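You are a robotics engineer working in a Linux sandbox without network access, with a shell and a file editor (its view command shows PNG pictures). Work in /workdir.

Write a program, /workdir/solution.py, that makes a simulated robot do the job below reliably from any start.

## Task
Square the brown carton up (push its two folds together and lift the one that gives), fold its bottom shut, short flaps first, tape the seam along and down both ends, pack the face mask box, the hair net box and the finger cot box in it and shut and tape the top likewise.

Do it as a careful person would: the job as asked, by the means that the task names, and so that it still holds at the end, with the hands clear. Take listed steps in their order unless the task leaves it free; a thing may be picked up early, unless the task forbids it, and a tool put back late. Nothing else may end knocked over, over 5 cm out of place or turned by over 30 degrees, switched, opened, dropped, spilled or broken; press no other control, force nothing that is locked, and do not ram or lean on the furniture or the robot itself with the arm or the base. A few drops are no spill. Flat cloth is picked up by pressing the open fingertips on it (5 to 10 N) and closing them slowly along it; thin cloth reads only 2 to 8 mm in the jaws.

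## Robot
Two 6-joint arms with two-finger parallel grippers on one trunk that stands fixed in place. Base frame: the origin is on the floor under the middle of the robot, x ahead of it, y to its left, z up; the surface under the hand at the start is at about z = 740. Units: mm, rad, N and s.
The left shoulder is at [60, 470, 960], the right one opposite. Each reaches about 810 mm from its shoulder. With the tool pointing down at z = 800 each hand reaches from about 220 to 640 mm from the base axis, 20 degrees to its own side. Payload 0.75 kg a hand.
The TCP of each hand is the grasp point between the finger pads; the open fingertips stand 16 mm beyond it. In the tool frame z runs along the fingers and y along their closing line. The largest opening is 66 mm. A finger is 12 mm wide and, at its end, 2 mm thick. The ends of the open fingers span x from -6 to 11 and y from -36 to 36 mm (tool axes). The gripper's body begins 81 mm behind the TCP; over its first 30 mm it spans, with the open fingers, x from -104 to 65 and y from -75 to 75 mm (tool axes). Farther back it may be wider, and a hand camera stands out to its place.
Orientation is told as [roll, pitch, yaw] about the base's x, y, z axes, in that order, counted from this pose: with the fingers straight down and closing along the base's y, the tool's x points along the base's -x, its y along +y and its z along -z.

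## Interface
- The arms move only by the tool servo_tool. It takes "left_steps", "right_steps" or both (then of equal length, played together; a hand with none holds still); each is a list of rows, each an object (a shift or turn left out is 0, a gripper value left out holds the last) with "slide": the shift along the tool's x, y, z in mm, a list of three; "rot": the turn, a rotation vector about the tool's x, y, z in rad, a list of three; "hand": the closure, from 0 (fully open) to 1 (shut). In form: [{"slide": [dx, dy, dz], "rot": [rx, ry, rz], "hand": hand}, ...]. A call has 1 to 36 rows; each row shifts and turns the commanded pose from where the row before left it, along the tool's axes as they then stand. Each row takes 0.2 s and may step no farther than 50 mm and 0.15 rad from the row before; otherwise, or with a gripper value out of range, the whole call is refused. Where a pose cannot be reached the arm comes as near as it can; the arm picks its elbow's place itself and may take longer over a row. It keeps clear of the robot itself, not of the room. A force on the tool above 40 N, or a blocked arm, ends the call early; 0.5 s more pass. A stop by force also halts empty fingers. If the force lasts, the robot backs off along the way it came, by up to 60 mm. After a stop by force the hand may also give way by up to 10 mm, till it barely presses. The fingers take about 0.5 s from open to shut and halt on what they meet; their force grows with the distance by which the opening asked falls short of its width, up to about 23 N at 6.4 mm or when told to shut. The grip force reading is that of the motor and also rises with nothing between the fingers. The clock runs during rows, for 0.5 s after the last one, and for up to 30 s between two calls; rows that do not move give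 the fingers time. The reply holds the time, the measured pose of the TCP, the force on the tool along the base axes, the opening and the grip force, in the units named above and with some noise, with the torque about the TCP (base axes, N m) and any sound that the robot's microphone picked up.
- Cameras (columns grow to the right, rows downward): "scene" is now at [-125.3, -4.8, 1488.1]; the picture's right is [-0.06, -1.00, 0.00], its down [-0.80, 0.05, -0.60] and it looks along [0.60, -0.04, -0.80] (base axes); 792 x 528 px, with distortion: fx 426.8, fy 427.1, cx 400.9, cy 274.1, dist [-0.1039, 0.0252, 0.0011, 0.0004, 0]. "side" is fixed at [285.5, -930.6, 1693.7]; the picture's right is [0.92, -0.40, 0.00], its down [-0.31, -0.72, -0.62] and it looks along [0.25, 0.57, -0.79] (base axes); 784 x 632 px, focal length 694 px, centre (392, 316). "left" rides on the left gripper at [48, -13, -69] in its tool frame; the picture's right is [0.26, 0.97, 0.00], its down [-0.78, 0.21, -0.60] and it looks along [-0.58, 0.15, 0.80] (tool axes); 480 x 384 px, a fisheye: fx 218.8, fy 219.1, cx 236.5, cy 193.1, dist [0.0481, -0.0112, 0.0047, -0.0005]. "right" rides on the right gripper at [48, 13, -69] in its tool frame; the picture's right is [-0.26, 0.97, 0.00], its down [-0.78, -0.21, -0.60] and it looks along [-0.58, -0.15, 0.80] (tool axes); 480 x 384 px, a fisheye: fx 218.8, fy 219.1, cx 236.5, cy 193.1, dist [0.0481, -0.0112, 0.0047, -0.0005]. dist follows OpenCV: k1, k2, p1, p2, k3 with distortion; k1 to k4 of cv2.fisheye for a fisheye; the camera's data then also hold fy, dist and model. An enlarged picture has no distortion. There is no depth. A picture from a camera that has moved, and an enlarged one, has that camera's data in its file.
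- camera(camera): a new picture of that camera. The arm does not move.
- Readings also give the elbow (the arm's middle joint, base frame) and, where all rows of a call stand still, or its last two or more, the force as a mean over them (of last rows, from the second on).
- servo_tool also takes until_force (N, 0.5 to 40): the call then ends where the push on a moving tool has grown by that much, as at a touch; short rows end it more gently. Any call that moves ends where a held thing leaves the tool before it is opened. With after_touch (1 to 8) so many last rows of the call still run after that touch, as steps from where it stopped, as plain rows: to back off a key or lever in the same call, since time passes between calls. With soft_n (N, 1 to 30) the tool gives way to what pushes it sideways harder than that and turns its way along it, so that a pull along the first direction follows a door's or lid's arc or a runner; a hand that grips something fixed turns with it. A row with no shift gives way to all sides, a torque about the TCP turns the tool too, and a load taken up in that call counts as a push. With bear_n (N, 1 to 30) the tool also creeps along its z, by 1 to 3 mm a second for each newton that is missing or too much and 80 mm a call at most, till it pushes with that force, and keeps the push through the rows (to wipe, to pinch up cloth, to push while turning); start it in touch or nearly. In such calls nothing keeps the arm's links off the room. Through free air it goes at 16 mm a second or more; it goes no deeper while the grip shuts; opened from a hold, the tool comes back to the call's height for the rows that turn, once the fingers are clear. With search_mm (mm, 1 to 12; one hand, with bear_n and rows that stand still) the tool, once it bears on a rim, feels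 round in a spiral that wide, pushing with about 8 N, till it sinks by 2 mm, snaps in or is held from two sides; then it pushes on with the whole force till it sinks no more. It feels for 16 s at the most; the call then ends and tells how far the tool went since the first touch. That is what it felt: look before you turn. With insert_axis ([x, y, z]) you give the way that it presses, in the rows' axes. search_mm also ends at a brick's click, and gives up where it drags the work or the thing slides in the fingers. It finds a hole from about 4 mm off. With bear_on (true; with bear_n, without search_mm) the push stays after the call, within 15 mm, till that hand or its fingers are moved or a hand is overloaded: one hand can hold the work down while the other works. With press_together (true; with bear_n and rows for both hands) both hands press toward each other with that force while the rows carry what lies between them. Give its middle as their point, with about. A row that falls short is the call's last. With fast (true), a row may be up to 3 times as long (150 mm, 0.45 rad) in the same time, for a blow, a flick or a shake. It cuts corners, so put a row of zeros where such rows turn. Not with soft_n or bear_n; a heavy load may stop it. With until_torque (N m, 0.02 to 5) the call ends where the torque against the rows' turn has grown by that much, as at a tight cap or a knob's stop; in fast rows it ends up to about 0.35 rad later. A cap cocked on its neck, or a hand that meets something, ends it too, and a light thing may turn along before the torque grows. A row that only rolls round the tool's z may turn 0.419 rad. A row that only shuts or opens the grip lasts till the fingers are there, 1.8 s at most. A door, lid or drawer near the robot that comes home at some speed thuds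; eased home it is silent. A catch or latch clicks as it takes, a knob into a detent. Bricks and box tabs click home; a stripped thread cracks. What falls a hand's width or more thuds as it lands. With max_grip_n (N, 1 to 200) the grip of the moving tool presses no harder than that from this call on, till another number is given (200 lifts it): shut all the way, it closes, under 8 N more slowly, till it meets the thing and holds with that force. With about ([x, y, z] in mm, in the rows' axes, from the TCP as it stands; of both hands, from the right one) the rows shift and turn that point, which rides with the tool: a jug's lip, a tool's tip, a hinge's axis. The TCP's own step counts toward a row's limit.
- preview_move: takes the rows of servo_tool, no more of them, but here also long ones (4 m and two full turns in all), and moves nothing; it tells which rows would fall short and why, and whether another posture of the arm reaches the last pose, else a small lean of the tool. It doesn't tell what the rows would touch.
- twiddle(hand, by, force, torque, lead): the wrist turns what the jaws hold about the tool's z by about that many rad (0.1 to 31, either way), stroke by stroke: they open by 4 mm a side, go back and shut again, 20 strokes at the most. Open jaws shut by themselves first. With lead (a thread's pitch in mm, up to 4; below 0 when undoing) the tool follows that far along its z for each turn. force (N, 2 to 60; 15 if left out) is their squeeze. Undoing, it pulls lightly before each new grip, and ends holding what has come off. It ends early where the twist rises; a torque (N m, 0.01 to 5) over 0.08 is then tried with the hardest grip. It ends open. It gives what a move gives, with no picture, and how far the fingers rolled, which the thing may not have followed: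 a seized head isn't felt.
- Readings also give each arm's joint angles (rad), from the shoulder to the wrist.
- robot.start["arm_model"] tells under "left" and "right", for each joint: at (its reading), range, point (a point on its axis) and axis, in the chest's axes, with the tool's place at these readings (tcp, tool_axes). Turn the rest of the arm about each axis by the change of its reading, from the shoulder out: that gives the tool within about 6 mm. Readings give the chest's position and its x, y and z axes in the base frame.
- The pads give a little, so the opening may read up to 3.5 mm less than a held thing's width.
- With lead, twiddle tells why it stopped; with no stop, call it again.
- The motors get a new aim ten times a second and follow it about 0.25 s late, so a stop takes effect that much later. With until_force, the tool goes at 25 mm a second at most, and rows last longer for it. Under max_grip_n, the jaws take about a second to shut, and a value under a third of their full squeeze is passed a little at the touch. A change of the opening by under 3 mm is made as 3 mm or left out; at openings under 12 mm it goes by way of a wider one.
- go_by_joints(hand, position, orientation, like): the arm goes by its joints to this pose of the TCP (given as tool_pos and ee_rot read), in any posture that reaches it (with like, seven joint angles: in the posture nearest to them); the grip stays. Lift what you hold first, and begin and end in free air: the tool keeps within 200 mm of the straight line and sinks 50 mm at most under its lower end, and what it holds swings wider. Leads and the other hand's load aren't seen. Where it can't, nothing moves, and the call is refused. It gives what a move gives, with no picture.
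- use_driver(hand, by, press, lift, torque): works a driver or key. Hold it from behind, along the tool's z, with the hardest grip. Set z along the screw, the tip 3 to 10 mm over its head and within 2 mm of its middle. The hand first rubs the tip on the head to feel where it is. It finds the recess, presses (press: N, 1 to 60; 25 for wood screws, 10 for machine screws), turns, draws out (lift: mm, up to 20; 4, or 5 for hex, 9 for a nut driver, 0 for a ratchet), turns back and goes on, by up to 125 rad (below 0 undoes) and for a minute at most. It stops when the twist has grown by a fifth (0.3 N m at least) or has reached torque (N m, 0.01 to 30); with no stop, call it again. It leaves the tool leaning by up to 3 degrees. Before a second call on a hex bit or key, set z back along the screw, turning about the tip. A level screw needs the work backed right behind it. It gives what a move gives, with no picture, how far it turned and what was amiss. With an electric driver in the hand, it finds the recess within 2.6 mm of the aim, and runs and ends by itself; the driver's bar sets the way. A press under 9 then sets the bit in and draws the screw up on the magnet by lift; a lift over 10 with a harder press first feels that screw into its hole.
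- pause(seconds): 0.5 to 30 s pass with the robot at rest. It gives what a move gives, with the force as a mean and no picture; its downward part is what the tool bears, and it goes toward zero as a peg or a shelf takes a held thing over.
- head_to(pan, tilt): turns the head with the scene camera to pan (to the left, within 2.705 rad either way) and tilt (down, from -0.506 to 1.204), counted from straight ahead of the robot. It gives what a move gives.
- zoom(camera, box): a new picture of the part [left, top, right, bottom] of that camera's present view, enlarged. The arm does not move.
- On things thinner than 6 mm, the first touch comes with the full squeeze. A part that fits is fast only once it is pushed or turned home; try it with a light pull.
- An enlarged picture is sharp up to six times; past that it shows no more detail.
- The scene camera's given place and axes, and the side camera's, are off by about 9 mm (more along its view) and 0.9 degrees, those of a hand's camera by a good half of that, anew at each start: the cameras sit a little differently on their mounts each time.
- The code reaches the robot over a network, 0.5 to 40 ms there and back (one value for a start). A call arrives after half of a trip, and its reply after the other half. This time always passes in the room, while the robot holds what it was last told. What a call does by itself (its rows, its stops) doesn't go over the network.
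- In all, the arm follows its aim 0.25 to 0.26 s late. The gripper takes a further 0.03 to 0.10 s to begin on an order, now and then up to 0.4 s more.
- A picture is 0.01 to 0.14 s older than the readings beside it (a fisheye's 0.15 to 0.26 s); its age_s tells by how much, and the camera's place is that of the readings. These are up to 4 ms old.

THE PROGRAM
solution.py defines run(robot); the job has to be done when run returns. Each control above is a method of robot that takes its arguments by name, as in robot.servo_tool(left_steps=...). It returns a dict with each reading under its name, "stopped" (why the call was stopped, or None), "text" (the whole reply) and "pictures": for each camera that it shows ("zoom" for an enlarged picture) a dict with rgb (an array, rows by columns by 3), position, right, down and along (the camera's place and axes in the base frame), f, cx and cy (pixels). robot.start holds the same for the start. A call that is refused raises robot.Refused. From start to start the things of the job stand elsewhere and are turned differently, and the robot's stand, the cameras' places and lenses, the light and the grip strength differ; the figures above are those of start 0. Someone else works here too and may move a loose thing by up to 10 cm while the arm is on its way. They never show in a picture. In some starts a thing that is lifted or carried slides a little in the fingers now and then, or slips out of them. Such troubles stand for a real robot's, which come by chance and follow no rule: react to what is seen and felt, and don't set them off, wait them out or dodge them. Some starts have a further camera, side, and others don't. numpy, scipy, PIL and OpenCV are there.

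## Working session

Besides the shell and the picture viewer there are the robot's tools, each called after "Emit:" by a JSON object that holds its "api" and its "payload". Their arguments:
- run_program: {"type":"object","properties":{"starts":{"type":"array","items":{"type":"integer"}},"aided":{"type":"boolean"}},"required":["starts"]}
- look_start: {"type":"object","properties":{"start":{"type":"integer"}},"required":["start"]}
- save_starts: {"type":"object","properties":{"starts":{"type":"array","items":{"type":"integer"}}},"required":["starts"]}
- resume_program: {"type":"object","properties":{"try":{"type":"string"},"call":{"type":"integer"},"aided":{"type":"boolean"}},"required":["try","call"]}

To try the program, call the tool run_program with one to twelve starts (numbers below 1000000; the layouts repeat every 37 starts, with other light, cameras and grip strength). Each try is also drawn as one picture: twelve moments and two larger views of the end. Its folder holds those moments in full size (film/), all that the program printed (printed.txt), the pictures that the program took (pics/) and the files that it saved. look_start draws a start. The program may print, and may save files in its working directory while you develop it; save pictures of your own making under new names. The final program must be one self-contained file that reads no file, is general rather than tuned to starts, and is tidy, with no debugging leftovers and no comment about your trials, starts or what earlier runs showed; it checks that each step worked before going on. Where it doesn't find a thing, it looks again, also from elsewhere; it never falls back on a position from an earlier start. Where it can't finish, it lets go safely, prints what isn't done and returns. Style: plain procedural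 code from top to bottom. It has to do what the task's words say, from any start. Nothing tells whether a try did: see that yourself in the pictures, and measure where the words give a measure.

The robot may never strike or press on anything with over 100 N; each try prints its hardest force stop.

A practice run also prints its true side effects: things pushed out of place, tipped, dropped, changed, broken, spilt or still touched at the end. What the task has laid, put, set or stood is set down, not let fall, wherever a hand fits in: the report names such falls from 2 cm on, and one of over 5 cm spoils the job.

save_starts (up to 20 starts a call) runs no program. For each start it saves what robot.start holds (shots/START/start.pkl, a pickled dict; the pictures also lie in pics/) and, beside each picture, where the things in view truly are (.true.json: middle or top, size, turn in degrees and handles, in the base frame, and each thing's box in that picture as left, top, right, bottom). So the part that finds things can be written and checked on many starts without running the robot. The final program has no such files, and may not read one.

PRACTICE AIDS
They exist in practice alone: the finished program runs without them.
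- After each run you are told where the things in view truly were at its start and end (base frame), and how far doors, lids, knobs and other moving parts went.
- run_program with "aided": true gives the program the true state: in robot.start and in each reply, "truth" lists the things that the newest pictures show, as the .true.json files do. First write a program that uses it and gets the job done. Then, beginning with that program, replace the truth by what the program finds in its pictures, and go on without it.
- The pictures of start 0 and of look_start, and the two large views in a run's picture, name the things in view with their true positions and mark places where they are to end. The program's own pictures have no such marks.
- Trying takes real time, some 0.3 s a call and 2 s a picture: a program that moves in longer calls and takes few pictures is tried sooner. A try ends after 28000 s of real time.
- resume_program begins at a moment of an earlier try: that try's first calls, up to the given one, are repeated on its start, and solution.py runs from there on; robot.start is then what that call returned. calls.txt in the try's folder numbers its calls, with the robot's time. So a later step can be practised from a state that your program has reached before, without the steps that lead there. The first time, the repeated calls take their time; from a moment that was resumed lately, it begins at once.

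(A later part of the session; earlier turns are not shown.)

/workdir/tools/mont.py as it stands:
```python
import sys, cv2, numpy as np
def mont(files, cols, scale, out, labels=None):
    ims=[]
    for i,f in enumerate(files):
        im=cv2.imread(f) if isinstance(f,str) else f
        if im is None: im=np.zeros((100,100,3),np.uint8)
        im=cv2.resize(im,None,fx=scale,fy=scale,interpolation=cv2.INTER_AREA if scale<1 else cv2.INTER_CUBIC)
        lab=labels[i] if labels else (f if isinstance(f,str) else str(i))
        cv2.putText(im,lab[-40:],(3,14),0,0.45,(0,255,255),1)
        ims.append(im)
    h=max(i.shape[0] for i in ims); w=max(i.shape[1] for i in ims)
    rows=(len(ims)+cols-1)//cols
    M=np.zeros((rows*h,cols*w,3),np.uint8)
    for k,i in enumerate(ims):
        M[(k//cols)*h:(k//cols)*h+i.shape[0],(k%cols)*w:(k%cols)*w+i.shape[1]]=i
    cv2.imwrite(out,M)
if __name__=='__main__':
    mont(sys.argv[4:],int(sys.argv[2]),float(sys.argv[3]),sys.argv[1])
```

```bash
cd /workdir && cat dev/t1.py dev/f.py dev/head.py
```

```text
# ---------------------------------------------------------------- the job

def retried(action, tries):
    """Carries out an action with one set of arguments after another, till it works."""
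    for arguments in tries[:-1]:
        try:
            return action(*arguments)
        except (Failed, S['robot'].Refused) as why:
            print('Once more, because', why); say(S['n'], 'AGAIN', why)
    return action(*tries[-1])


def prepare():
    """Calibrates cameras and arms, finds the things and slides the flat carton to where it can be squared up."""
    park(*HANDS)
    face_table()
    views = []
    for _ in range(2):
        survey(views)
        find_things()
        map_table()
        S['work'] = work_place()
        lay_out(*S['work'])
    S['rest'] = gun_rest()


def square(height, newtons):
    withdraw(*HANDS)
    lock_square(*square_up(lay_out(*S['work']), height, newtons))


def shut(z, creased):
    withdraw(*HANDS)
    c, e, _, _ = find_standing(z, (42 * creased, 0, 0, 0))
    fold_short_flaps(c, e, creased)
    fold_long_flaps(c, e)
    park('right')
    S['tacked'] = False


def let_go():
    """Lays down what the hands hold and takes them out of the way."""
    for h in HANDS[::-1]:
        try:
            if holding(h) and width(h) > 15:
                go(h, shifted(aim(h), Z * 70), step=12, push=NOTHING)
                put_gun(S['home']) if S['carried'] == 'tape gun' else set_down(h, S['carried'])
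            withdraw(h)
        except Exception as why:
            print('The %s hand is not clear: %s' % (h, why))


def run(robot):
    begin(robot); resume(robot)
    steps = [('finding the things', prepare, [()] * 2),
             ('squaring the carton up', square, [(10, 15), (8.5, 20), (11.5, 18), (10, 22)]),
             ('standing it bottom up', stand_up, [()] * 3),
             ('folding its bottom shut', shut, [(BOTTOM_UP, True)] * 3),
             ('taping its bottom', tape, [(BOTTOM_UP, 'rest', aside) for aside in (-2, 6, -10, -2)]),
             ('turning it upright', flip, [()] * 3),
             *[('packing the %s box' % name, pack, [(name,)] * 6) for name in BOXES],
             ('folding its top shut', shut, [(UPRIGHT, False)] * 3),
             ('taping its top', tape, [(UPRIGHT, 'home', aside) for aside in (3, 11, -5, 3)]),
             ('taking the hands away', withdraw, [HANDS] * 2)]
    for k, (_, action, tries) in enumerate(steps):
        if skipped(k): continue
        try:
            retried(action, tries)
        except Exception as why:
            print('Stopped, because', why); fail_note(why)
            let_go()
            print('Not done:', ', '.join(name for name, _, _ in steps[k:]))
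            return
    print('The carton is packed and taped shut.')


debug_run = run


def run(robot):
    try:
        debug_run(robot)
    finally:
        save_log()

# ---------------------------------------------------------------- finding things

WHOLE_TABLE = vec(*[(x, y, z) for x in (170, 720) for y in (-800, 420) for z in (TABLE, TABLE + 60)])
BOXES = {'face mask': vec(115, 52, 42), 'hair net': vec(105, 50, 38), 'finger cot': vec(90, 46, 34)}


def level(d):
    return np.column_stack([d, np.cross(Z, d), Z])


def carton_solids(c, e, across, shear, upper, lower):
    """Walls and flaps round a middle. The flaps' angles go left, right, front, back; the upper ones lie toward e x across."""
    up, d, solids = np.cross(e, across), e * cos(shear) + across * sin(shear), []
    walls = ((-d, -e * 120, 85, 47), (d, e * 120, 85, 47), (e, -d * 85, 120, 51), (-e, d * 85, 120, 51))
    for (along, mid, length, half), *folds in zip(walls, upper, lower):
        out = np.cross(along, up)
        mid = c + mid + out * 1.75
        solids.append(corners(slab(mid, [along, up, out], (length, half, 1.75))))
        for end, deg in zip((up, -up), folds):
            flap = end * cos(deg) - out * sin(deg)
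            solids.append(corners(slab(mid + end * half + flap * 43, [along, flap, end * sin(deg) + out * cos(deg)], (length - 3, 43, 1.75))))
    return solids


def lying_solids(x, y, yaw, shear=2, creased=0):
    return carton_solids(vec(x, y, TABLE + 3.5 + 85 * sin(shear)), heading(yaw), Z, shear, (creased, 0, 0, 0), (0, 0, 0, 0))


def standing_solids(z, x, y, yaw, shear, *upper):
    """The carton with its middle at the height z, standing on its flaps or on its shut bottom."""
    return carton_solids(vec(x, y, z), heading(yaw), heading(yaw + 90), shear, upper, [90 * (z == UPRIGHT)] * 4)


def gun_solids(hub, axes):
    roll = vec(*[(55 * cos(d), 55 * sin(d), w) for d in range(0, 360, 15) for w in (-24, 25)])
    handle = vec(*[(u, -27 + v * i, w * j) for u in (-187, -57) for v, w in ((12, 12), (8, 16)) for i in (-1, 1) for j in (-1, 1)])
    return [hub + P @ axes.T for P in (roll, handle)]


def gun_covers(hub, axes):
    """The run of tape from the roll to the roller, and the side plate; they hide parts of the roll."""
    strand = vec(*[(u, v, w) for u, v in ((44, 32), (97, -60), (105, -30)) for w in (-24, 25)])
    plate = vec(*[(u, v, w) for u, v in ((-69, 12), (36, 12), (115, -58), (104, -69), (-69, -44)) for w in (-29, -26)])
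    return [hub + P @ axes.T for P in (strand, plate)]


def box_block(name, x, y, yaw, foot=4, pitch=0, roll=0):
    half, axes = size_of(name) / 2, level(heading(yaw)) @ turn(Y, pitch) @ turn(X, roll)
    return slab((x, y, TABLE + foot + half[2]), axes.T, half)


def tray_block(x, y, yaw):
    return upright((x, y, TABLE + 5.5), heading(yaw), (85, 145, 5.5))


def card_in(pic):
    return np.maximum(tinted(pic, 'card') - tinted(pic, 'tape'), 0)


def gun_in(pic):
    return cv2.morphologyEx(tinted(pic, 'red', 'tape'), cv2.MORPH_CLOSE, np.ones((7, 7)))


def tray_in(pic):
    return np.maximum(np.float32(pic['light'] < 0.55), tinted(pic, *BOXES))


def box_in(pic, name, z=TABLE + 40):
    """The hull of the largest patch of a box's colour, bridging its white labels; the box is at about the height z."""
    near = on_level(pic, pixels(*pic['hue'].shape), z)[..., 0] < 740
    colour = cv2.morphologyEx(np.uint8((tinted(pic, name) > 0.4) & near), cv2.MORPH_OPEN, np.ones((2, 2)))
    pieces = cv2.connectedComponents(colour)[1]
    colour *= np.bincount(pieces.ravel())[pieces] > 0.01 * colour.sum()
    gap = int(np.clip(22 * pic['f'] / (pic['position'][2] - z), 3, 70))
    count, patch = cv2.connectedComponents(cv2.dilate(colour, np.ones((gap, gap))))
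    mask = np.zeros(colour.shape, np.float32)
    if count > 1:
        cv2.fillConvexPoly(mask, cv2.convexHull(cv2.findNonZero(colour * (patch == np.bincount(patch[colour > 0]).argmax()))), 1)
    return mask


def around(solids, mm):
    return np.vstack([P + vec(i, j, 0) * mm for P in solids for i in (-1, 1) for j in (-1, 1)])


def viewpoints(hand, c, count):
    """Joint angles, as unlike each other as can be, from which a hand's camera looks at a point of the table."""
    other = HANDS[hand == 'left']
    rng, there, found = np.random.default_rng(len(S['place'])), balls(other, S['q'][other]), [S['q'][hand]]
    for _ in range(4000):
        camera = c + unit(rng.normal(0, 1, 3) + Z * 1.3 + homeward(hand, c) * 0.4) * rng.uniform(330, 480)
        R = frame(c - camera, y=rng.normal(0, 1, 3)) @ turn(Y, 12)
        q = arm_joints(hand, camera - R @ vec(48, 0, -69), R)
        if margin(q) > 0.15 and q[2] < 2.3 and q[4] > 0.3 and abs(q[3]) < 1.5 and abs(q[5]) < 2.2 and camera[2] > TABLE + 240 and camera[0] > 200:
            if clearance(balls(hand, q), there) > 60:
                found.append(q)
    found, chosen = np.array(found), [S['q'][hand]]
    for _ in range(count):
        chosen.append(found[np.linalg.norm((found[:, None] - chosen) * vec(2, 2, 2, 1.5, 2, 0.7), axis=2).min(1).argmax()])
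    way = [chosen.pop(0)]
    while chosen:
        way.append(chosen.pop(int(np.argmin([np.abs(q - way[-1]).max() for q in chosen]))))
    return way[1:]


def locate(name, solids, seen_in, spread=(), rest=(), covers=lambda x: [], free=HANDS, hand=None, most=0.35):
    """Fits solids(x), where x begins with a place and a turn on the table, to a picture of a thing. It looks where the thing last was,
    then over the whole table with the free hands out of the way, then with their cameras."""
    known = name in S['place']
    x0 = np.r_[S['place'].get(name, (420, -150, 0)), rest]
    for eye in [hand] * known + ['wide'] + list(free):
        if eye == 'wide':
            park(*free)
            hand, known, pic = None, False, look(WHOLE_TABLE)
        elif eye and not known:
            travel(eye, viewpoints(eye, vec(*x0[:2], TABLE), 1)[0], rest=3)
        if eye != 'wide':
            pic = hand_look(eye) if eye else look(around(solids(x0), 110))
        x = x0
        for most_turn, step, border in [(24, 8, 25)] if known else [(180, 20, 120), (180, 12, 50), (180, 6, 25)]:
            x = seek(pic, seen_in(pic), lambda x: drawn(pic, solids(x)), x, np.mean(solids(x0)[0][:, 2]), range(-most_turn, most_turn + 1, step))
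            if eye not in HANDS:
                pic = look(around(solids(x), border))
        x, weight, bad = fit(pic, seen_in(pic), lambda x: drawn(pic, solids(x)), x, (20, 20, 6, *spread), covers=lambda x: drawn(pic, covers(x)))
        doubt = np.sqrt(np.diag(np.linalg.inv(weight + np.diag(vec(20, 20, 6, *spread) ** -2)))); seen_note(name, eye, pic, solids(x), seen_in, x, bad, doubt)
        if bad < most and doubt[:2].max() < 4:
            S['place'][name], S['picture'] = x[:3], pic
            return x
    raise Failed('the %s cannot be seen' % name)


def find_flat(**options):
    """The middle and the long direction of the flat carton; its short upper wall lies at the near end of that direction."""
    new = 'carton' not in S['place']
    depth, most = (1, 0.4) if S['scene'].any() else (15, 0.7)
    x = locate('carton', lambda x: lying_solids(*x[:3]) + S['head']['along'] * x[3], card_in, (depth,), (0,), most=most, **options)
    c, e = vec(*x[:2], TABLE), heading(x[2])
    if new:
        across = np.outer(np.r_[60:130:4, -130:-60:4], np.cross(Z, e))[:, None]
        slots = [sampled(S['picture'], S['picture']['light'], c + Z * 12 + across + np.outer(np.arange(-20, 21) + s, e)) for s in (-35, 35)]
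        dips = [np.mean(np.median(slot, 1) - slot.min(1)) for slot in slots]
        if dips[1] > dips[0]:
            S['place']['carton'] = x[:3] + Z * 180
            return find_flat(**options)
    S['things']['carton'] = upright(c, e, (207, 137, 14))
    return c, e


def find_tube():
    """The middle and the long direction of the lying tube, and the angle of its short walls to the table."""
    x = locate('carton', lambda x: lying_solids(*x), card_in, (8, 12), (85, 42))
    c, e = vec(*x[:2], TABLE + 3.5 + 85 * sin(x[3])), heading(x[2])
    S['things']['carton'] = upright(c, e, (125 + 85 * abs(cos(x[3])), 137, 90))
    return c, e, x[3]


def find_standing(z, flaps, **options):
    """The middle and the long direction of the standing carton, the angle between its walls, and how far its flaps are folded."""
    x = locate('carton', lambda x: standing_solids(z, *x), card_in, (5, 8, 8, 4, 4), (88, *flaps), most=0.5, **options)
    return vec(*x[:2], z), heading(x[2]), x[3], x[4:]


def lying_gun(place):
    """The hub and the axes of the gun as it lies on its side plate; they point to the nose, away from the roller and up."""
    return vec(*place[:2], TABLE + 29), level(heading(place[2]))


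def standing_gun(place):
    """The hub and the axes of the gun as it may stand after a fall, on its roll and the end of its handle."""
    return vec(*place[:2], TABLE + 55), level(heading(place[2])) @ turn(Y, -22) @ turn(X, -90)


def gun_blocks(place):
    hub, u, v = lying_gun(place)[0], heading(place[2]), heading(place[2] + 90)
    return {'gun': upright(hub, u, (52, 52, 27)), 'gun handle': upright(hub - u * 120 - v * 27, u, (67, 12, 17)),
            'gun nose': upright(hub + u * 85 - v * 42, u, (32, 27, 27))}


def find_gun(**options):
    """The hub of the lying gun and the direction from its handle to its nose."""
    x = locate('tape gun', lambda x: gun_solids(*lying_gun(x)), gun_in, covers=lambda x: gun_covers(*lying_gun(x))[:1], most=0.6, **options)
    S['things'].update(gun_blocks(x))
    return lying_gun(x)[0], heading(x[2])


def find_box(name, **options):
    """The middle and the long direction of a box; one that has fallen may lie higher and tilted."""
    spread = (12, 8, 8) if name in S['fallen'] else (1, 0.5, 0.5)
    x = locate(name + ' box', lambda x: [corners(box_block(name, *x))], lambda pic: box_in(pic, name), spread, (4, 0, 0), most=0.5, **options)
    S['things'][name] = box_block(name, *x)
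    return S['things'][name][0], heading(x[2])


def find_things():
    """Notes where the gun, the boxes and their tray are."""
    find_gun()
    boxes = [find_box(name) for name in BOXES]
    x = np.r_[np.mean([b[0] for b in boxes], 0)[:2], azimuth(boxes[1][1])]
    pic = look(around([corners(tray_block(*x))], 50))
    fitted, _, bad = fit(pic, tray_in(pic), lambda x: drawn(pic, [corners(tray_block(*x))]), x, (25, 25, 8), (48, 24, 12, 6)); seen_note('tray', None, pic, [corners(tray_block(*fitted))], tray_in, fitted, bad, fitted - x)
    S['things']['tray'] = tray_block(*(fitted if bad < 0.5 else x))
    S['things'].pop('clutter', None)


def hovering(at, find, hover, hand=None, free=HANDS, within=7):
    """Brings the hands over a thing that was just found, again if it has been moved meanwhile. A named hand's camera has the last word."""
    for _ in range(5):
        hover(*at)
        before, stood, at = at, np.hstack(list(S['q'].values())), find(free=free, hand=hand)
        if np.linalg.norm(at[0] - before[0]) + 100 * np.linalg.norm(at[1] - before[1]) < (20 if hand else within):
            if np.any(stood != np.hstack(list(S['q'].values()))):
                hover(*before)
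            return at if hand else before
    raise Failed('a thing does not stay where it is')
"""Squares a flat carton up, shuts and tapes its bottom, packs three boxes in it, and shuts and tapes its top.

Lengths are in mm and forces in N; angles are in degrees, except those of joints. A pose is (p, R): the TCP and the tool's
axes as columns, in the base frame. Of the carton, c is the middle, e the long direction (toward the right hand) and a the
direction across it (away from the robot). S holds what the program has learnt about the robot and the things.
"""
```

```bash
cd /workdir && cat dev/dbg.py; cat tools/res.py; cat mk.sh
```

```text
import pickle, os, warnings
warnings.simplefilter('ignore')
LOG = []
np.set_printoptions(suppress=True, linewidth=200)
CAL = {11: {'left': ([-2.5, 3.5, 3.8, -.6, .4, 0], [-.76, .08, -.77, 1.17, 2.25, 2.62]), 'right': ([.3, .1, -8, -.1, .2, -.1], [-.15, -.21, .19, .71, -.04, -4.69])},
       36: {'left': ([5, -.9, -1.4, -.1, -.5, .1], [.33, .66, -.87, -.75, .37, -.86]), 'right': ([2.5, 4.1, -8.2, 0, -.4, 0], [.53, -.33, .62, -.02, -1.82, 2.93])},
       33: {'left': ([.4, 1.7, -4.4, .1, -.7, -.1], [-1.18, -.37, -.09, 3.51, .57, -.05]), 'right': ([-3, 5.2, 3.2, .6, -.2, .1], [2.34, -.94, 1.34, -5.34, -2.64, 1.6])}}


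def force(hand):
    return np.array(S['last'][hand + '_wrist_force'], float)


def use_cal(n):
    for h in HANDS:
        S['mount'][h], S['bias'][h] = vec(*CAL[n][h][0]), np.radians(CAL[n][h][1])
        resync(h)


def log_reply(r):
    S['n'] = S.get('n', 0) + 1
    LOG.append(({k: v for k, v in r.items() if k != 'pictures'}, None, pickle.dumps({k: v for k, v in S.items() if k not in ('robot', 'last', 'pics', 'truth', 'picture', 'known')})))
    if 'truth' in r:
        S['truth'] = r['truth']
        S.setdefault('known', {}).update({t['name']: t for t in r['truth']})
    for x in r.get('text', '').split('\n'):
        if 'out of reach' in x:
            say('REACH', S['n'], x[:5], x[x.find('(row'):][:70])
    if r.get('stopped'):
        say('STOP', S['n'], r['stopped'])
    for k in r:
        if 'heard' in k or 'short' in k:
            say('[%s]' % (r[k] if k == 'heard' else k))


def snap(cam, box=None):
    r = take(S['robot'].camera(camera=cam) if box is None else S['robot'].zoom(camera=cam, box=[int(v) for v in box]))
    return r['pictures'][cam if box is None else 'zoom']


def truth(name=None):
    t = {x['name'].replace('brown carton ', ''): x for x in S.get('truth') or S['robot'].start.get('truth', [])}
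    return t if name is None else t.get(name)


def angles():
    t = truth()
    return ' '.join('%s=%.0f' % (''.join(w[0] for w in n.split()[:2]), x['now']) for n, x in sorted(t.items()) if 'now' in x)


def st(tag, hands=HANDS):
    out = '%d %s' % (S.get('n', 0), tag)
    for h in hands:
        p, R = pose(h)
        out += ' | %s p%s e%s r%.1f F%s w%.0f' % (h[0], np.round(p).astype(int), np.round(p - aim(h)[0]).astype(int), np.degrees(np.linalg.norm(rotv(R @ aim(h)[1].T))), np.round(force(h)).astype(int), width(h))
    say(' '.join(out.split()).replace('[ ', '['))


def save_log():
    pickle.dump(LOG, open('log.pkl', 'wb')); open('notes.txt', 'w').write('\n'.join(SAID) + '\n')


def view(c, half=170, cam='side'):
    if 'cam_' + cam not in S:
        S['cam_' + cam] = {k: v for k, v in (S['robot'].start.get('pictures', {}).get(cam) or snap(cam)).items() if k != 'rgb'}
    u = project(S['cam_' + cam], c)
    return snap(cam, [max(0, u[0] - half), max(0, u[1] - half * 0.8), min(784, u[0] + half), min(632 if cam == 'side' else 528, u[1] + half * 0.8)])


def restore(robot):
    import base64
    S.update(pickle.loads(base64.b64decode(STATE)))
    S['robot'], S['last'] = robot, robot.start
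    if 'left_tool_pos' not in robot.start:
        S['last'] = pickle.loads(base64.b64decode(LAST))


LAST_STAGE, PATCH = 99, ''


def resume(robot):
    if 'STATE' in globals():
        restore(robot)
        exec(PATCH)
    S['first'] = S.get('stage', -1) + 1


def skipped(k):
    if not S['first'] <= k <= LAST_STAGE:
        return True
    say(S.get('n', 0), 'MARK', k)
    S['stage'] = k


def fail_note(why):
    import traceback
    say(S.get('n'), 'FAILED', why)
    if not isinstance(why, Failed):
        say('FAILED', ''.join(traceback.format_exc().splitlines(True)[-7:]))



def true_carton():
    """Centre, axes (left to right, front to back, top to bottom), shear, flap angles from the truth."""
    t = truth()
    shear = next(t[n]['now'] if n != 'back wall' else 180 - t[n]['now'] for n in ('left wall', 'right wall', 'back wall') if n in t)
    d = vec(math.cos(math.radians(shear)), math.sin(math.radians(shear)), 0)
    A, B = [], []
    for name, along, mid, half in (('front', X, -d * 85, 51), ('right', d, X * 120, 47), ('back', -X, d * 85, 51), ('left', -d, -X * 120, 47)):
        mid = mid + np.cross(along, Z) * 1.75
        if name + ' wall' in t:
            A.append(mid); B.append(t[name + ' wall']['centre'])
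        for end, s in (('top', -1), ('bottom', 1)):
            if '%s %s flap' % (name, end) in t:
                A.append(mid + Z * s * half); B.append(t['%s %s flap' % (name, end)]['pivot'])
    A, B = np.array(A), np.array(B, float)
    R = Rotation.align_vectors(B - B.mean(0), A - A.mean(0))[0].as_matrix()
    return B.mean(0) - R @ A.mean(0), R, shear


def cs():
    c, R, shear = true_carton()
    t = truth()
    f = lambda end: '/'.join('%.0f' % t['%s %s flap' % (n, end)]['now'] if '%s %s flap' % (n, end) in t else '-' for n in ('left', 'right', 'front', 'back'))
    return 'c%s yaw%.0f e_z%.2f b%s sh%.0f B%s T%s' % (c.round().astype(int), math.degrees(math.atan2(R[1, 0], R[0, 0])), R[2, 0], R[:, 2].round(2), shear, f('bottom'), f('top'))


def short():
    s = cs()
    return s[:s.index('e_z')] + s[s.index('sh'):]


def stand():
    """Centre and level axes of the standing carton, e towards the right and a away from the robot."""
    c, C, th = true_carton()
    e = unit(C[:, 0] * vec(1, 1, 0))
    e = e if e[1] < 0 else -e
    return c, e, np.cross(Z, e)


def note(tag, hands=()):
    try:
        s = short()
    except Exception:
        s = ''
    st(tag + ' ' + s, hands)



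SAID = []


def say(*a):
    SAID.append(' '.join(' '.join(str(x) for x in a).split()).replace('[ ', '['))


def overlay(pic, shapes, seen=None, covers=[]):
    im = pic['rgb'][:, :, ::-1].copy(); m = pic['clear'] < .5; im[m] = im[m] // 4 * 3; im[m, 0] += 40
    if seen is not None:
        im[cv2.Canny(np.uint8(seen > .5) * 255, 50, 150) > 0] = (0, 0, 255)
    i, j, t, n = rim(shapes, covers); U = np.vstack(shapes)
    for u in U[i] + (U[j] - U[i]) * t:
        cv2.circle(im, np.int32(u * 8), 9, (0, 255, 0), -1, cv2.LINE_AA, 3)
    return im


def seen_note(name, eye, pic, solids, seen_in, x, bad, doubt):
    out = ''
    try:
        if name == 'carton':
            out = short()
        elif name.endswith('box'):
            out = 'err%s' % (x[:2] - truth(name)['centre'][:2]).round()
        elif name == 'tape gun':
            out = 'err%s' % (x[:2] + (level(heading(x[2])) @ vec(-33.5, -10, 0))[:2] - truth('red tape gun')['centre'][:2]).round()
    except Exception:
        pass
    say(S['n'], 'SEEN', name, eye or '', np.round(x).astype(int), 'bad%.2f' % bad, 'd%.1f' % max(doubt[:2]), out)
    cv2.imwrite('ov_%03d_%s.jpg' % (S['n'], name.split()[0]), overlay(pic, drawn(pic, solids), seen_in(pic)))


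def cal_note(x, views, sightings, misfit):
    say(S['n'], 'CAL', len(sightings), '/', len(views), 'rms%.2f' % np.sqrt(np.mean(misfit(x)[len(x):] ** 2)), 'scene', x[:6].round(1), 'L', x[12:18].round(1), 'R', x[24:30].round(1))


def plan_note(tag, place, cost, merit):
    say(S['n'], 'PLAN', tag, np.round(place).astype(int), 'cost%.2f' % cost(place), np.round([min(1, m) for m in merit(place)], 1))


def gun_state(g):
    o, M = g
    return 'th%.0f psi%.0f sp%s' % (math.degrees(math.atan2(-M[0, 0], M[2, 0])), math.degrees(math.asin(M[1, 0])), (M.T @ (PIVOT - o)).round().astype(int))


def gnote(c, e, st):
    try:
        (p, R), (o, M) = pose('right'), true_gun()
        B = np.array([e, np.cross(Z, e), Z])
        cc = true_carton()[0]
        say(S['n'], *np.round(st).astype(int), '>', *(B @ (p + R @ (o + M @ ROLLER) - cc - Z * 52.75)).round().astype(int), gun_state((o, M)).split(' sp')[0], 'c', *(B @ (cc - c)).round().astype(int)[:2])
    except Exception:
        pass


def gun_note(pic, grip, bad, placed):
    out = ''
    try:
        (o, M), (o2, M2) = true_gun(), gun_in_hand(grip)
        out = 'true %s rollerr%s' % (gun_state((o, M)), (M.T @ (o2 + M2 @ ROLLER - o - M @ ROLLER)).round().astype(int))
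    except Exception:
        pass
    say(S['n'], 'GUN', grip.round().astype(int), 'bad%.2f' % bad, out)
    cv2.imwrite('ov_%03d_gun.jpg' % S['n'], overlay(pic, drawn(pic, gun_solids(*placed(grip))), gun_in(pic), drawn(pic, gun_covers(*placed(grip)))))


def tape_note(pic, P, unlike):
    say(S['n'], 'TAPE', *(unlike * 100).astype(int)[::max(1, len(unlike) // 15)], 'min', int(unlike.min() * 100))
    im = pic['rgb'][:, :, ::-1].copy()
    for u in project(pic, P[:, [2, 16, 30]]).reshape(-1, 2):
        cv2.circle(im, np.int32(u), 1, (0, 255, 0), -1)
    cv2.imwrite('ov_%03d_tape.jpg' % S['n'], im)


def held_note(name, pic, shapes, x, bad, centre):
    t = truth(name + ' box')
    say(S['n'], 'HELD', name, x.round().astype(int), 'bad%.2f' % bad, 'err%s' % (centre - t['centre']).round() if t else '')
    cv2.imwrite('ov_%03d_held.jpg' % S['n'], overlay(pic, shapes, box_in(pic, name)))


def bnote(tag, name, hand):
    t = truth(name + ' box')
    out = tag
    if t:
        p, R = pose(hand)
        out += ' b%s in%s' % (vec(*t['centre']).astype(int), (R.T @ (t['centre'] - p)).round().astype(int))
    try:
        out += ' ' + short()[:28]
    except Exception:
        pass
    say(S['n'], ' '.join(out.split()), 'F%s w%.0f' % (force(hand).round().astype(int), width(hand)))


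def true_gun():
    t = truth('red tape gun')
    p, R = pose('right')
    d = unit(vec(*t['centre']) - t['handles'][0])
    w = unit(np.cross(d, R[:, 1]))
    u = turn(w, -10.25) @ d
    G = np.column_stack([u, np.cross(w, u), w])
    hub = (vec(*t['centre']) + t['handles'][0]) / 2 + G @ vec(80.5, 18.5, 0)
    return R.T @ (hub - p), R.T @ G
import sys,pickle,base64,subprocess,glob
run,call=sys.argv[1],int(sys.argv[2])
run=glob.glob('/workdir/runs/'+run+'*')[0]
L=pickle.load(open(run+'/log.pkl','rb'))
st=None
for i,l in enumerate(L):
    s=pickle.loads(l[2]) if len(l)>2 else {'aim':l[1],'n':i+1}
    if 'left_tool_pos' in l[0]: last=l[0]
    if s['n']==call: st=s; break
subprocess.run(['/workdir/mk.sh']+sys.argv[3:])
open('/workdir/solution.py','a').write('\nSTATE = %r\nLAST = %r\n'%(base64.b64encode(pickle.dumps(st)),base64.b64encode(pickle.dumps(last))))
print(run.split('/')[-1],call)
subprocess.run(['python3','/workdir/tools/dry.py',sys.argv[1],sys.argv[2]])
#!/bin/bash
cd /workdir; cat dev/base.py dev/v.py dev/f.py dev/cal.py dev/dbg.py dev/s1.py dev/s2.py dev/s3.py dev/s4.py "$@" > solution.py; python3 -m py_compile solution.py; python3 -m pyflakes solution.py 2>/dev/null | head
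```

```bash
cd /workdir && cat dev/s4.py; cat dev/e31.py
```

```text
# ---------------------------------------------------------------- turning over and packing

def flipping_rolls(hand):
    """The right hand rolls the carton either way round, while it spins on the left fingertips."""
    if hand == 'left':
        return [lambda e, t: lean(-e, 82)]
    return [lambda e, t, way=way: turn(e, way * 180 * (1 - t)) @ lean(e, 99 - 18 * t) for way in (-1, 1)]


def flipping_stations(c, e, c2, e2):
    return turning_stations(vec(*c[:2], BOTTOM_UP - 24), e, vec(*c2[:2], UPRIGHT + 24), e2, 915)


def gun_rest():
    """A place for the gun, its present one if that will do, where it is not in the way of turning the carton over."""
    def cost(place):
        return np.linalg.norm(place_change(S['place']['tape gun'], place) * (1, 1, 2)) / 1500

    def merit(place):
        yield from gun_room(place)
        S['things'].update(gun_blocks(place))
        yield best_roll('right', flipping_rolls('right'), flipping_stations(*S['work'], *S['work'])[::2])[0] / 0.7
        yield min(slack('right', raising(place))[0], slack('right', laying(place, HANGING))[0]) / 0.2

    things = dict(S['things'])
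    S['things']['carton'] = upright(S['work'][0] + Z * BOTTOM_UP, S['work'][1], (126, 90, 137))
    place = best_of([S['place']['tape gun']] + [vec(x, y, yaw) for x in range(400, 561, 20) for y in range(-680, -440, 20) for yaw in (0, 20)], cost, merit); plan_note('gun', place, cost, merit)
    S['things'] = things
    return place


def flip():
    """Turns the carton on its taped bottom."""
    c2, e2 = S['work']
    withdraw(*HANDS)
    c, e, _, _ = find_standing(BOTTOM_UP, [90] * 4)
    S['things']['carton'] = upright(vec(*c[:2], TABLE), e, (126, 90, 190))
    move([aim('left')], [aim('right')], grip={'left': 0, 'right': 60})
    turn_over({h: flipping_rolls(h) for h in HANDS}, flipping_stations(c, e, c2, e2))
    S['things']['carton'], S['place']['carton'] = upright(vec(*c2[:2], UPRIGHT), e2, (126, 90, 140)), vec(*c2[:2], azimuth(e2))


def size_of(name):
    return S['size'].get(name, BOXES[name])


def hold_box(hand, name, centre, axes):
    """Notes where a box is in a hand's own frame; axes has its length, width and height as columns."""
    p, R = pose(hand)
    centre = centre + axes[:, 1] * ((p - centre) @ axes[:, 1])
    S['carried'], S['box'] = name, (R.T @ (centre - p), R.T @ axes)
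    S['held'][hand] = np.array([np.r_[R.T @ (centre + axes[:, 0] * k * (BOXES[name][0] / 2 - 22) - p), 36] for k in (-1, 0, 1)])


def box_at(centre, axes):
    """The pose of the hand that has the box, for the box to be at a place."""
    R = axes @ S['box'][1].T
    return centre - R @ S['box'][0], R


def in_carton(p):
    c, axes, half = S['things']['carton']
    return bool((np.abs(axes @ (p - c)) < half)[:2].all())


def box_grips(name, b, d):
    """The ways to grip a box, the best first: its ease, the hand, the level direction that the hand leans to, and by how much.
    The left hand leans outward on one end and leaves the other end to the right hand, which alone reaches into the carton."""
    def worth(comfort, hand, n, tilt):
        return comfort / 50 + (min(comfort, 0.12) * 5 + tilt / 50 if hand == 'left' else min(comfort, 0.5) * 3.1)

    grips = [('right', n, 0) for n in (d, -d)] + [('left', n, tilt) for tilt in (52, 46, 40) for n in (d, -d) if not in_carton(b)]
    if in_carton(b):
        grips = [g for g in grips if g[1] @ (b - S['things']['carton'][0]) >= 0]
    eases = [ease(g[0], [shifted(on_box(name, b, *g), Z * up) for up in (70, 0)], 66, ('table', 'back', 'tray', *BOXES) + ('carton',) * in_carton(b))[0] for g in grips]; say('grips', np.round(eases, 1))
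    return [g for _, g in sorted(zip(eases, grips), key=lambda t: -worth(t[0], *t[1]))]


def on_box(name, b, hand, n, tilt):
    return b + n * (min(54 - tilt / 2, BOXES[name][0] / 2 - 17) if hand == 'left' else -28) + Z * 5, lean(n, tilt)


def grasp(hand, name):
    """Shuts a hand gently on a box; the opening tells which side of it is up."""
    jaws(hand, 0, max_grip_n=10); bnote('gripped', name, hand)
    if not BOXES[name][2] - 6 < width(hand) < BOXES[name][1] + 5:
        raise Failed('the %s box was missed' % name)
    S['size'][name] = BOXES[name][[0, 1, 2] if width(hand) + 1 > BOXES[name][1:].mean() else [0, 2, 1]]


def pick_box(name):
    def hover(b, d):
        grip[:] = next(g for g in box_grips(name, b, d) if g[0] == hand)
        enter(hand, [shifted(on_box(name, b, *grip), Z * up) for up in (height, 0)], grip=66, rest=3)

    grip, (b, d) = [], find_box(name)
    hand, height = box_grips(name, b, d)[0][0], 200 if in_carton(b) else 70
    b, d = hovering((b, d), lambda **options: find_box(name, **options), hover, hand)
    n, axes = d * np.sign(d @ grip[1]), S['things'][name][1].T
    at = on_box(name, b, hand, n, grip[2])
    go(hand, shifted(at, Z * (height - 25)))
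    settle(hand)
    go(hand, at, step=10, rest=1)
    settle(hand)
    grasp(hand, name)
    del S['things'][name]
    hold_box(hand, name, b, axes if n @ d > 0 else axes * (-1, -1, 1))
    go(hand, shifted(at, Z * (height + 10)), step=15); bnote('lifted', name, hand)


def find_held_box(name, hand, pic):
    """Measures where a box is that a hand holds; returns its middle and axes."""
    def placed(x):
        return p + R @ S['box'][0] + axes @ x[:3], axes @ rotm(np.radians(x[3:]))

    def draw(x):
        return drawn(pic, [corners(slab(placed(x)[0], placed(x)[1].T, size_of(name) / 2))])

    p, R = pose(hand)
    axes = R @ S['box'][1]
    x, _, bad = fit(pic, box_in(pic, name, p[2] + 15), draw, np.zeros(6), (10, 3, 5, 2, 7, 2), (24, 24, 12, 6, 3)); held_note(name, pic, draw(x), x, bad, placed(x)[0])
    return placed(x * (bad < 0.6))


def hand_over(name):
    """Shows the box to the right hand, which takes it by its free end."""
    def taking(back):
        return centre + axes @ vec(-27 - back, 0, 6 + back * 0.65), axes @ lean(X, 0)

    centre, axes = vec(375, np.clip(S['things']['carton'][0][1] + 240, 20, 70), 965), turn(X, 18) @ level(Y)
    travel('left', box_at(centre, axes), pace=0.08)
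    travel('right', (centre + axes @ vec(-72, 0, 88), axes @ turn(Y, -30) @ lean(X, 0)), grip=66)
    settle('left')
    drive({'right': [S['q']['right']] * 2})
    centre, axes = find_held_box(name, 'left', hand_look('right'))
    go('right', taking(40))
    settle('right'); bnote('shown', name, 'left')
    go('right', taking(0), step=10, rest=1)
    settle('right')
    grasp('right', name)
    hold_box('right', name, centre, axes)
    unload('left')
    jaws('left', 66)
    go('left', backed(aim('left'), 110), step=20); bnote('taken', name, 'right')


def berth(name):
    """Where a box goes in the carton, along it and above its floor: the first one left, another on it if the flaps will shut, and one right."""
    taken = list(S['packed'].values())
    if not taken:
        return -52, 0
    first = size_of(next(iter(S['packed'])))[2]
    if not any(floor for _, floor in taken) and (first + size_of(name)[2] < 87 or len(taken) > 1):
        return -52, first
    return 63, 0


def find_open(**options):
    """The middle and the long direction of the upright, open carton."""
    c, e, _, _ = find_standing(UPRIGHT, [0] * 4, **options)
    S['things']['carton'] = upright(c, e, (126, 90, 140))
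    return c, e


def stow(name, c, e):
    """Lowers the box in the right hand into the carton, lets go, and looks whether it lies there."""
    def at(s, z):
        return box_at(c + e * np.sign(along) * s + Z * (z + size_of(name)[2] / 2 - 45), level(e * np.sign(along)))

    def hover(*carton):
        nonlocal c, e
        c, e = carton
        enter('right', [at(40, 215), at(abs(along), floor)], pace=0.08, rest=2)

    along, floor = berth(name)
    c, e = hovering((c, e), find_open, hover, free=['left'], within=12)
    go('right', at(40, 130), step=15)
    settle('right'); bnote('over', name, 'right')
    go('right', at(40, 100), at(abs(along), 90), at(abs(along), floor + 12), step=10); bnote('in', name, 'right')
    go('right', at(abs(along), floor - 3), step=4, rest=1); bnote('down', name, 'right')
    jaws('right', 66)
    unload('right')
    S['place'][name + ' box'] = vec(*(c + e * along)[:2], azimuth(e))
    go('right', at(abs(along), floor + 45), at(40, 130), at(40, 200), step=15, rest=2); bnote('left', name, 'right')
    pic, top = hand_look('right'), c + e * along + Z * (floor + size_of(name)[2] - 45)
    share = sampled(pic, box_in(pic, name, top[2]), top + table_grid(range(-15, 16, 5), range(-15, 16, 5), 0)).mean(); held_note(name, pic, drawn(pic, [corners(upright(top, e, (15, 15, 1)))]), vec(share * 100), 0, top)
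    if share < 0.3:
        raise Failed('the %s box is not seen in the carton' % name)
    S['packed'][name] = along, floor


def pack(name):
    """Takes a box from wherever it is, on the table or in a hand, and lays it in the carton."""
    for h in HANDS:
        if holding(h) and width(h) < 25:
            unload(h)
            S['fallen'].add(name)
            S['place'][name + ' box'][:2] = pose(h)[0][:2]
    for h in HANDS[::-1]:
        if not holding(h):
            if width(h) < 60:
                jaws(h, 66)
                go(h, backed(aim(h), 60), step=15)
            park(h)
    c, e = find_open(free=[h for h in HANDS if not holding(h)])
    if not any(map(holding, HANDS)):
        pick_box(name)
    if holding('left'):
        hand_over(name)
    stow(name, c, e)


def set_down(hand, name):
    """Lays the box in a hand on a free spot of the table."""
    def at(place, up):
        return box_at(vec(*place[:2], TABLE + size_of(name)[2] / 2 + up), level(heading(place[2])))

    def merit(place):
        yield 1 if on_table([vec(*place[:2], 0) - X * 70]) else -9
        yield ease(hand, [at(place, 120), at(place, 15)], 66, ('table',))[0]

    place = best_of([(x, y * SIDE[hand], yaw) for x in (350, 420, 490) for y in range(50, 700, 70) for yaw in range(0, 360, 45)], lambda place: 0, merit)
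    enter(hand, [at(place, 120), at(place, -3)])
    go(hand, at(place, 20))
    go(hand, at(place, -3), step=4, rest=1)
    jaws(hand, 66)
    unload(hand)

def test(robot):
    restore(robot)
    S['side'] = 1
    for h in HANDS: S['white'].setdefault(h, S['white']['scene'])
    go('right', shifted(aim('right'), Z * 70 + heading(-65) * 60), step=12, push=NOTHING)
    let_up(); park('left')
    S['side'] = -1
    place = vec(470, -560, 30)
    way = [shifted(over_gun(place, S['grip'][:3], 50, 4), Z * up) for up in (90, 12)]
    enter('right', way, pace=0.06)
    go('right', way[1], step=10, rest=2)
    jaws('right', 66); unload('right')
    go('right', shifted(aim('right'), Z * 80)); park('right')
    print(truth('red tape gun'))
    S['place']['tape gun'] = place
    look(WHOLE_TABLE)
    find_gun(free=['right'])
    print(S['place']['tape gun'])
    take_gun()
    put_gun(S['home'])
```

View /workdir/view/m.png

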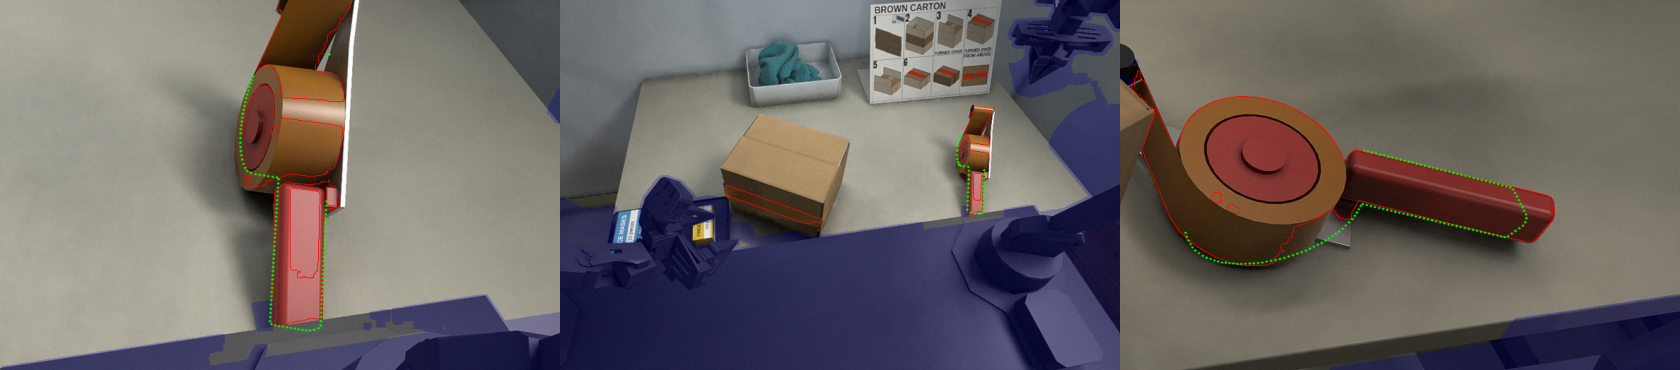

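```bash
cd /workdir && ls runs | tail -40 | tr '\n' ' '; echo; grep -h 'SEEN tape gun' runs/087*/notes.txt | grep -o 'bad[0-9.]*' | sort | uniq -c | tr '\n' ' '; echo; cat tools/rp.py; ls -t /tmp/*.py | head
```

```text
082_start25 082_start3 083_start25 084_start0 084_start1 084_start10 084_start11 084_start12 084_start17 084_start19 084_start20 084_start21 084_start3 084_start35 084_start5 085_start10 085_start12 085_start17 085_start19 085_start20 085_start21 085_start26 085_start3 085_start31 085_start35 085_start5 085_start8 086_start19 087_start13 087_start14 087_start15 087_start16 087_start2 087_start37 087_start38 087_start4 087_start48 087_start6 087_start7 087_start9 
      4 bad0.20       6 bad0.21       4 bad0.22       8 bad0.23      10 bad0.24       9 bad0.25       5 bad0.26       6 bad0.27       6 bad0.28       6 bad0.29       5 bad0.30       3 bad0.31       3 bad0.32       4 bad0.33       3 bad0.35       1 bad0.36       1 bad0.37       2 bad0.38       2 bad0.39       2 bad0.40       3 bad0.41       6 bad0.42       2 bad0.43       6 bad0.44       5 bad0.45       2 bad0.46       2 bad0.48       1 bad0.49       2 bad0.50 
"""offline replay of pictures: exec this, then load(run, call) -> developed picture, with S as it was"""
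import pickle,glob,json,os,sys,time
src=''.join(open('/workdir/dev/%s.py'%f).read() for f in ('base','v','f','cal','dbg','s1','s2','s3','s4')); exec(src)
exec(open('/workdir/tools/mont.py').read().split("if __name__")[0])
np.set_printoptions(suppress=True,linewidth=200,precision=2)
log_reply=lambda r:None
LOGS={}
def rundir(run): return glob.glob('/workdir/runs/'+run)[0] if glob.glob('/workdir/runs/'+run) else glob.glob('/workdir/runs/'+run+'*')[0]
def state(run,call):
    d=rundir(run)
    if d not in LOGS: LOGS[d]=[(l[0],pickle.loads(l[2])) for l in pickle.load(open(d+'/log.pkl','rb'))]
    for r,s in LOGS[d]:
        if 'left_tool_pos' in r: last=r
        if 'truth' in r: tr=r['truth']
        if s['n']==call: break
    S.clear(); S.update(pickle.loads(pickle.dumps(s))); S['last']=last
    try: S['truth']=tr
    except NameError: pass
    return d
def rawpic(d,call):
    C=[int(l.split()[0]) for l in open(d+'/calls.txt') if l.split()[-1] in ('zoom','camera')]; f=sorted(glob.glob(d+'/pics/*.png'),key=lambda f:int(f.split('/')[-1].split('_')[0]))[C.index(call)-len(C)]; p=json.load(open(f[:-3]+'json')); p['rgb']=cv2.imread(f)[:,:,::-1].copy()
    for k in ('position','right','down','along'): p[k]=np.array(p[k],float)
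    return f.split('_')[-1][:-4],p
class One:
    def __init__(s,k,p): s.r={'pictures':{k:p}}
    def zoom(s,**k): return s.r
    def camera(s,**k): return s.r
def load(run,call):
    d=state(run,call); k,p=rawpic(d,call); S['robot']=One(k,p)
    return look(WHOLE_TABLE) if k=='zoom' else hand_look(k)
def show(ims,cols=3,w=560,names=None):
    mont([cv2.resize(i,(w,int(w*i.shape[0]/i.shape[1])),interpolation=cv2.INTER_AREA) for i in ims],cols,1,'/workdir/view/m.png',names or ['']*len(ims))
/tmp/a.py
/tmp/p.py
/tmp/final.py
/tmp/b.py
/tmp/g.py
/tmp/rol.py
/tmp/camerr.py
/tmp/k.py
/tmp/tp2.py
/tmp/tp.py
```

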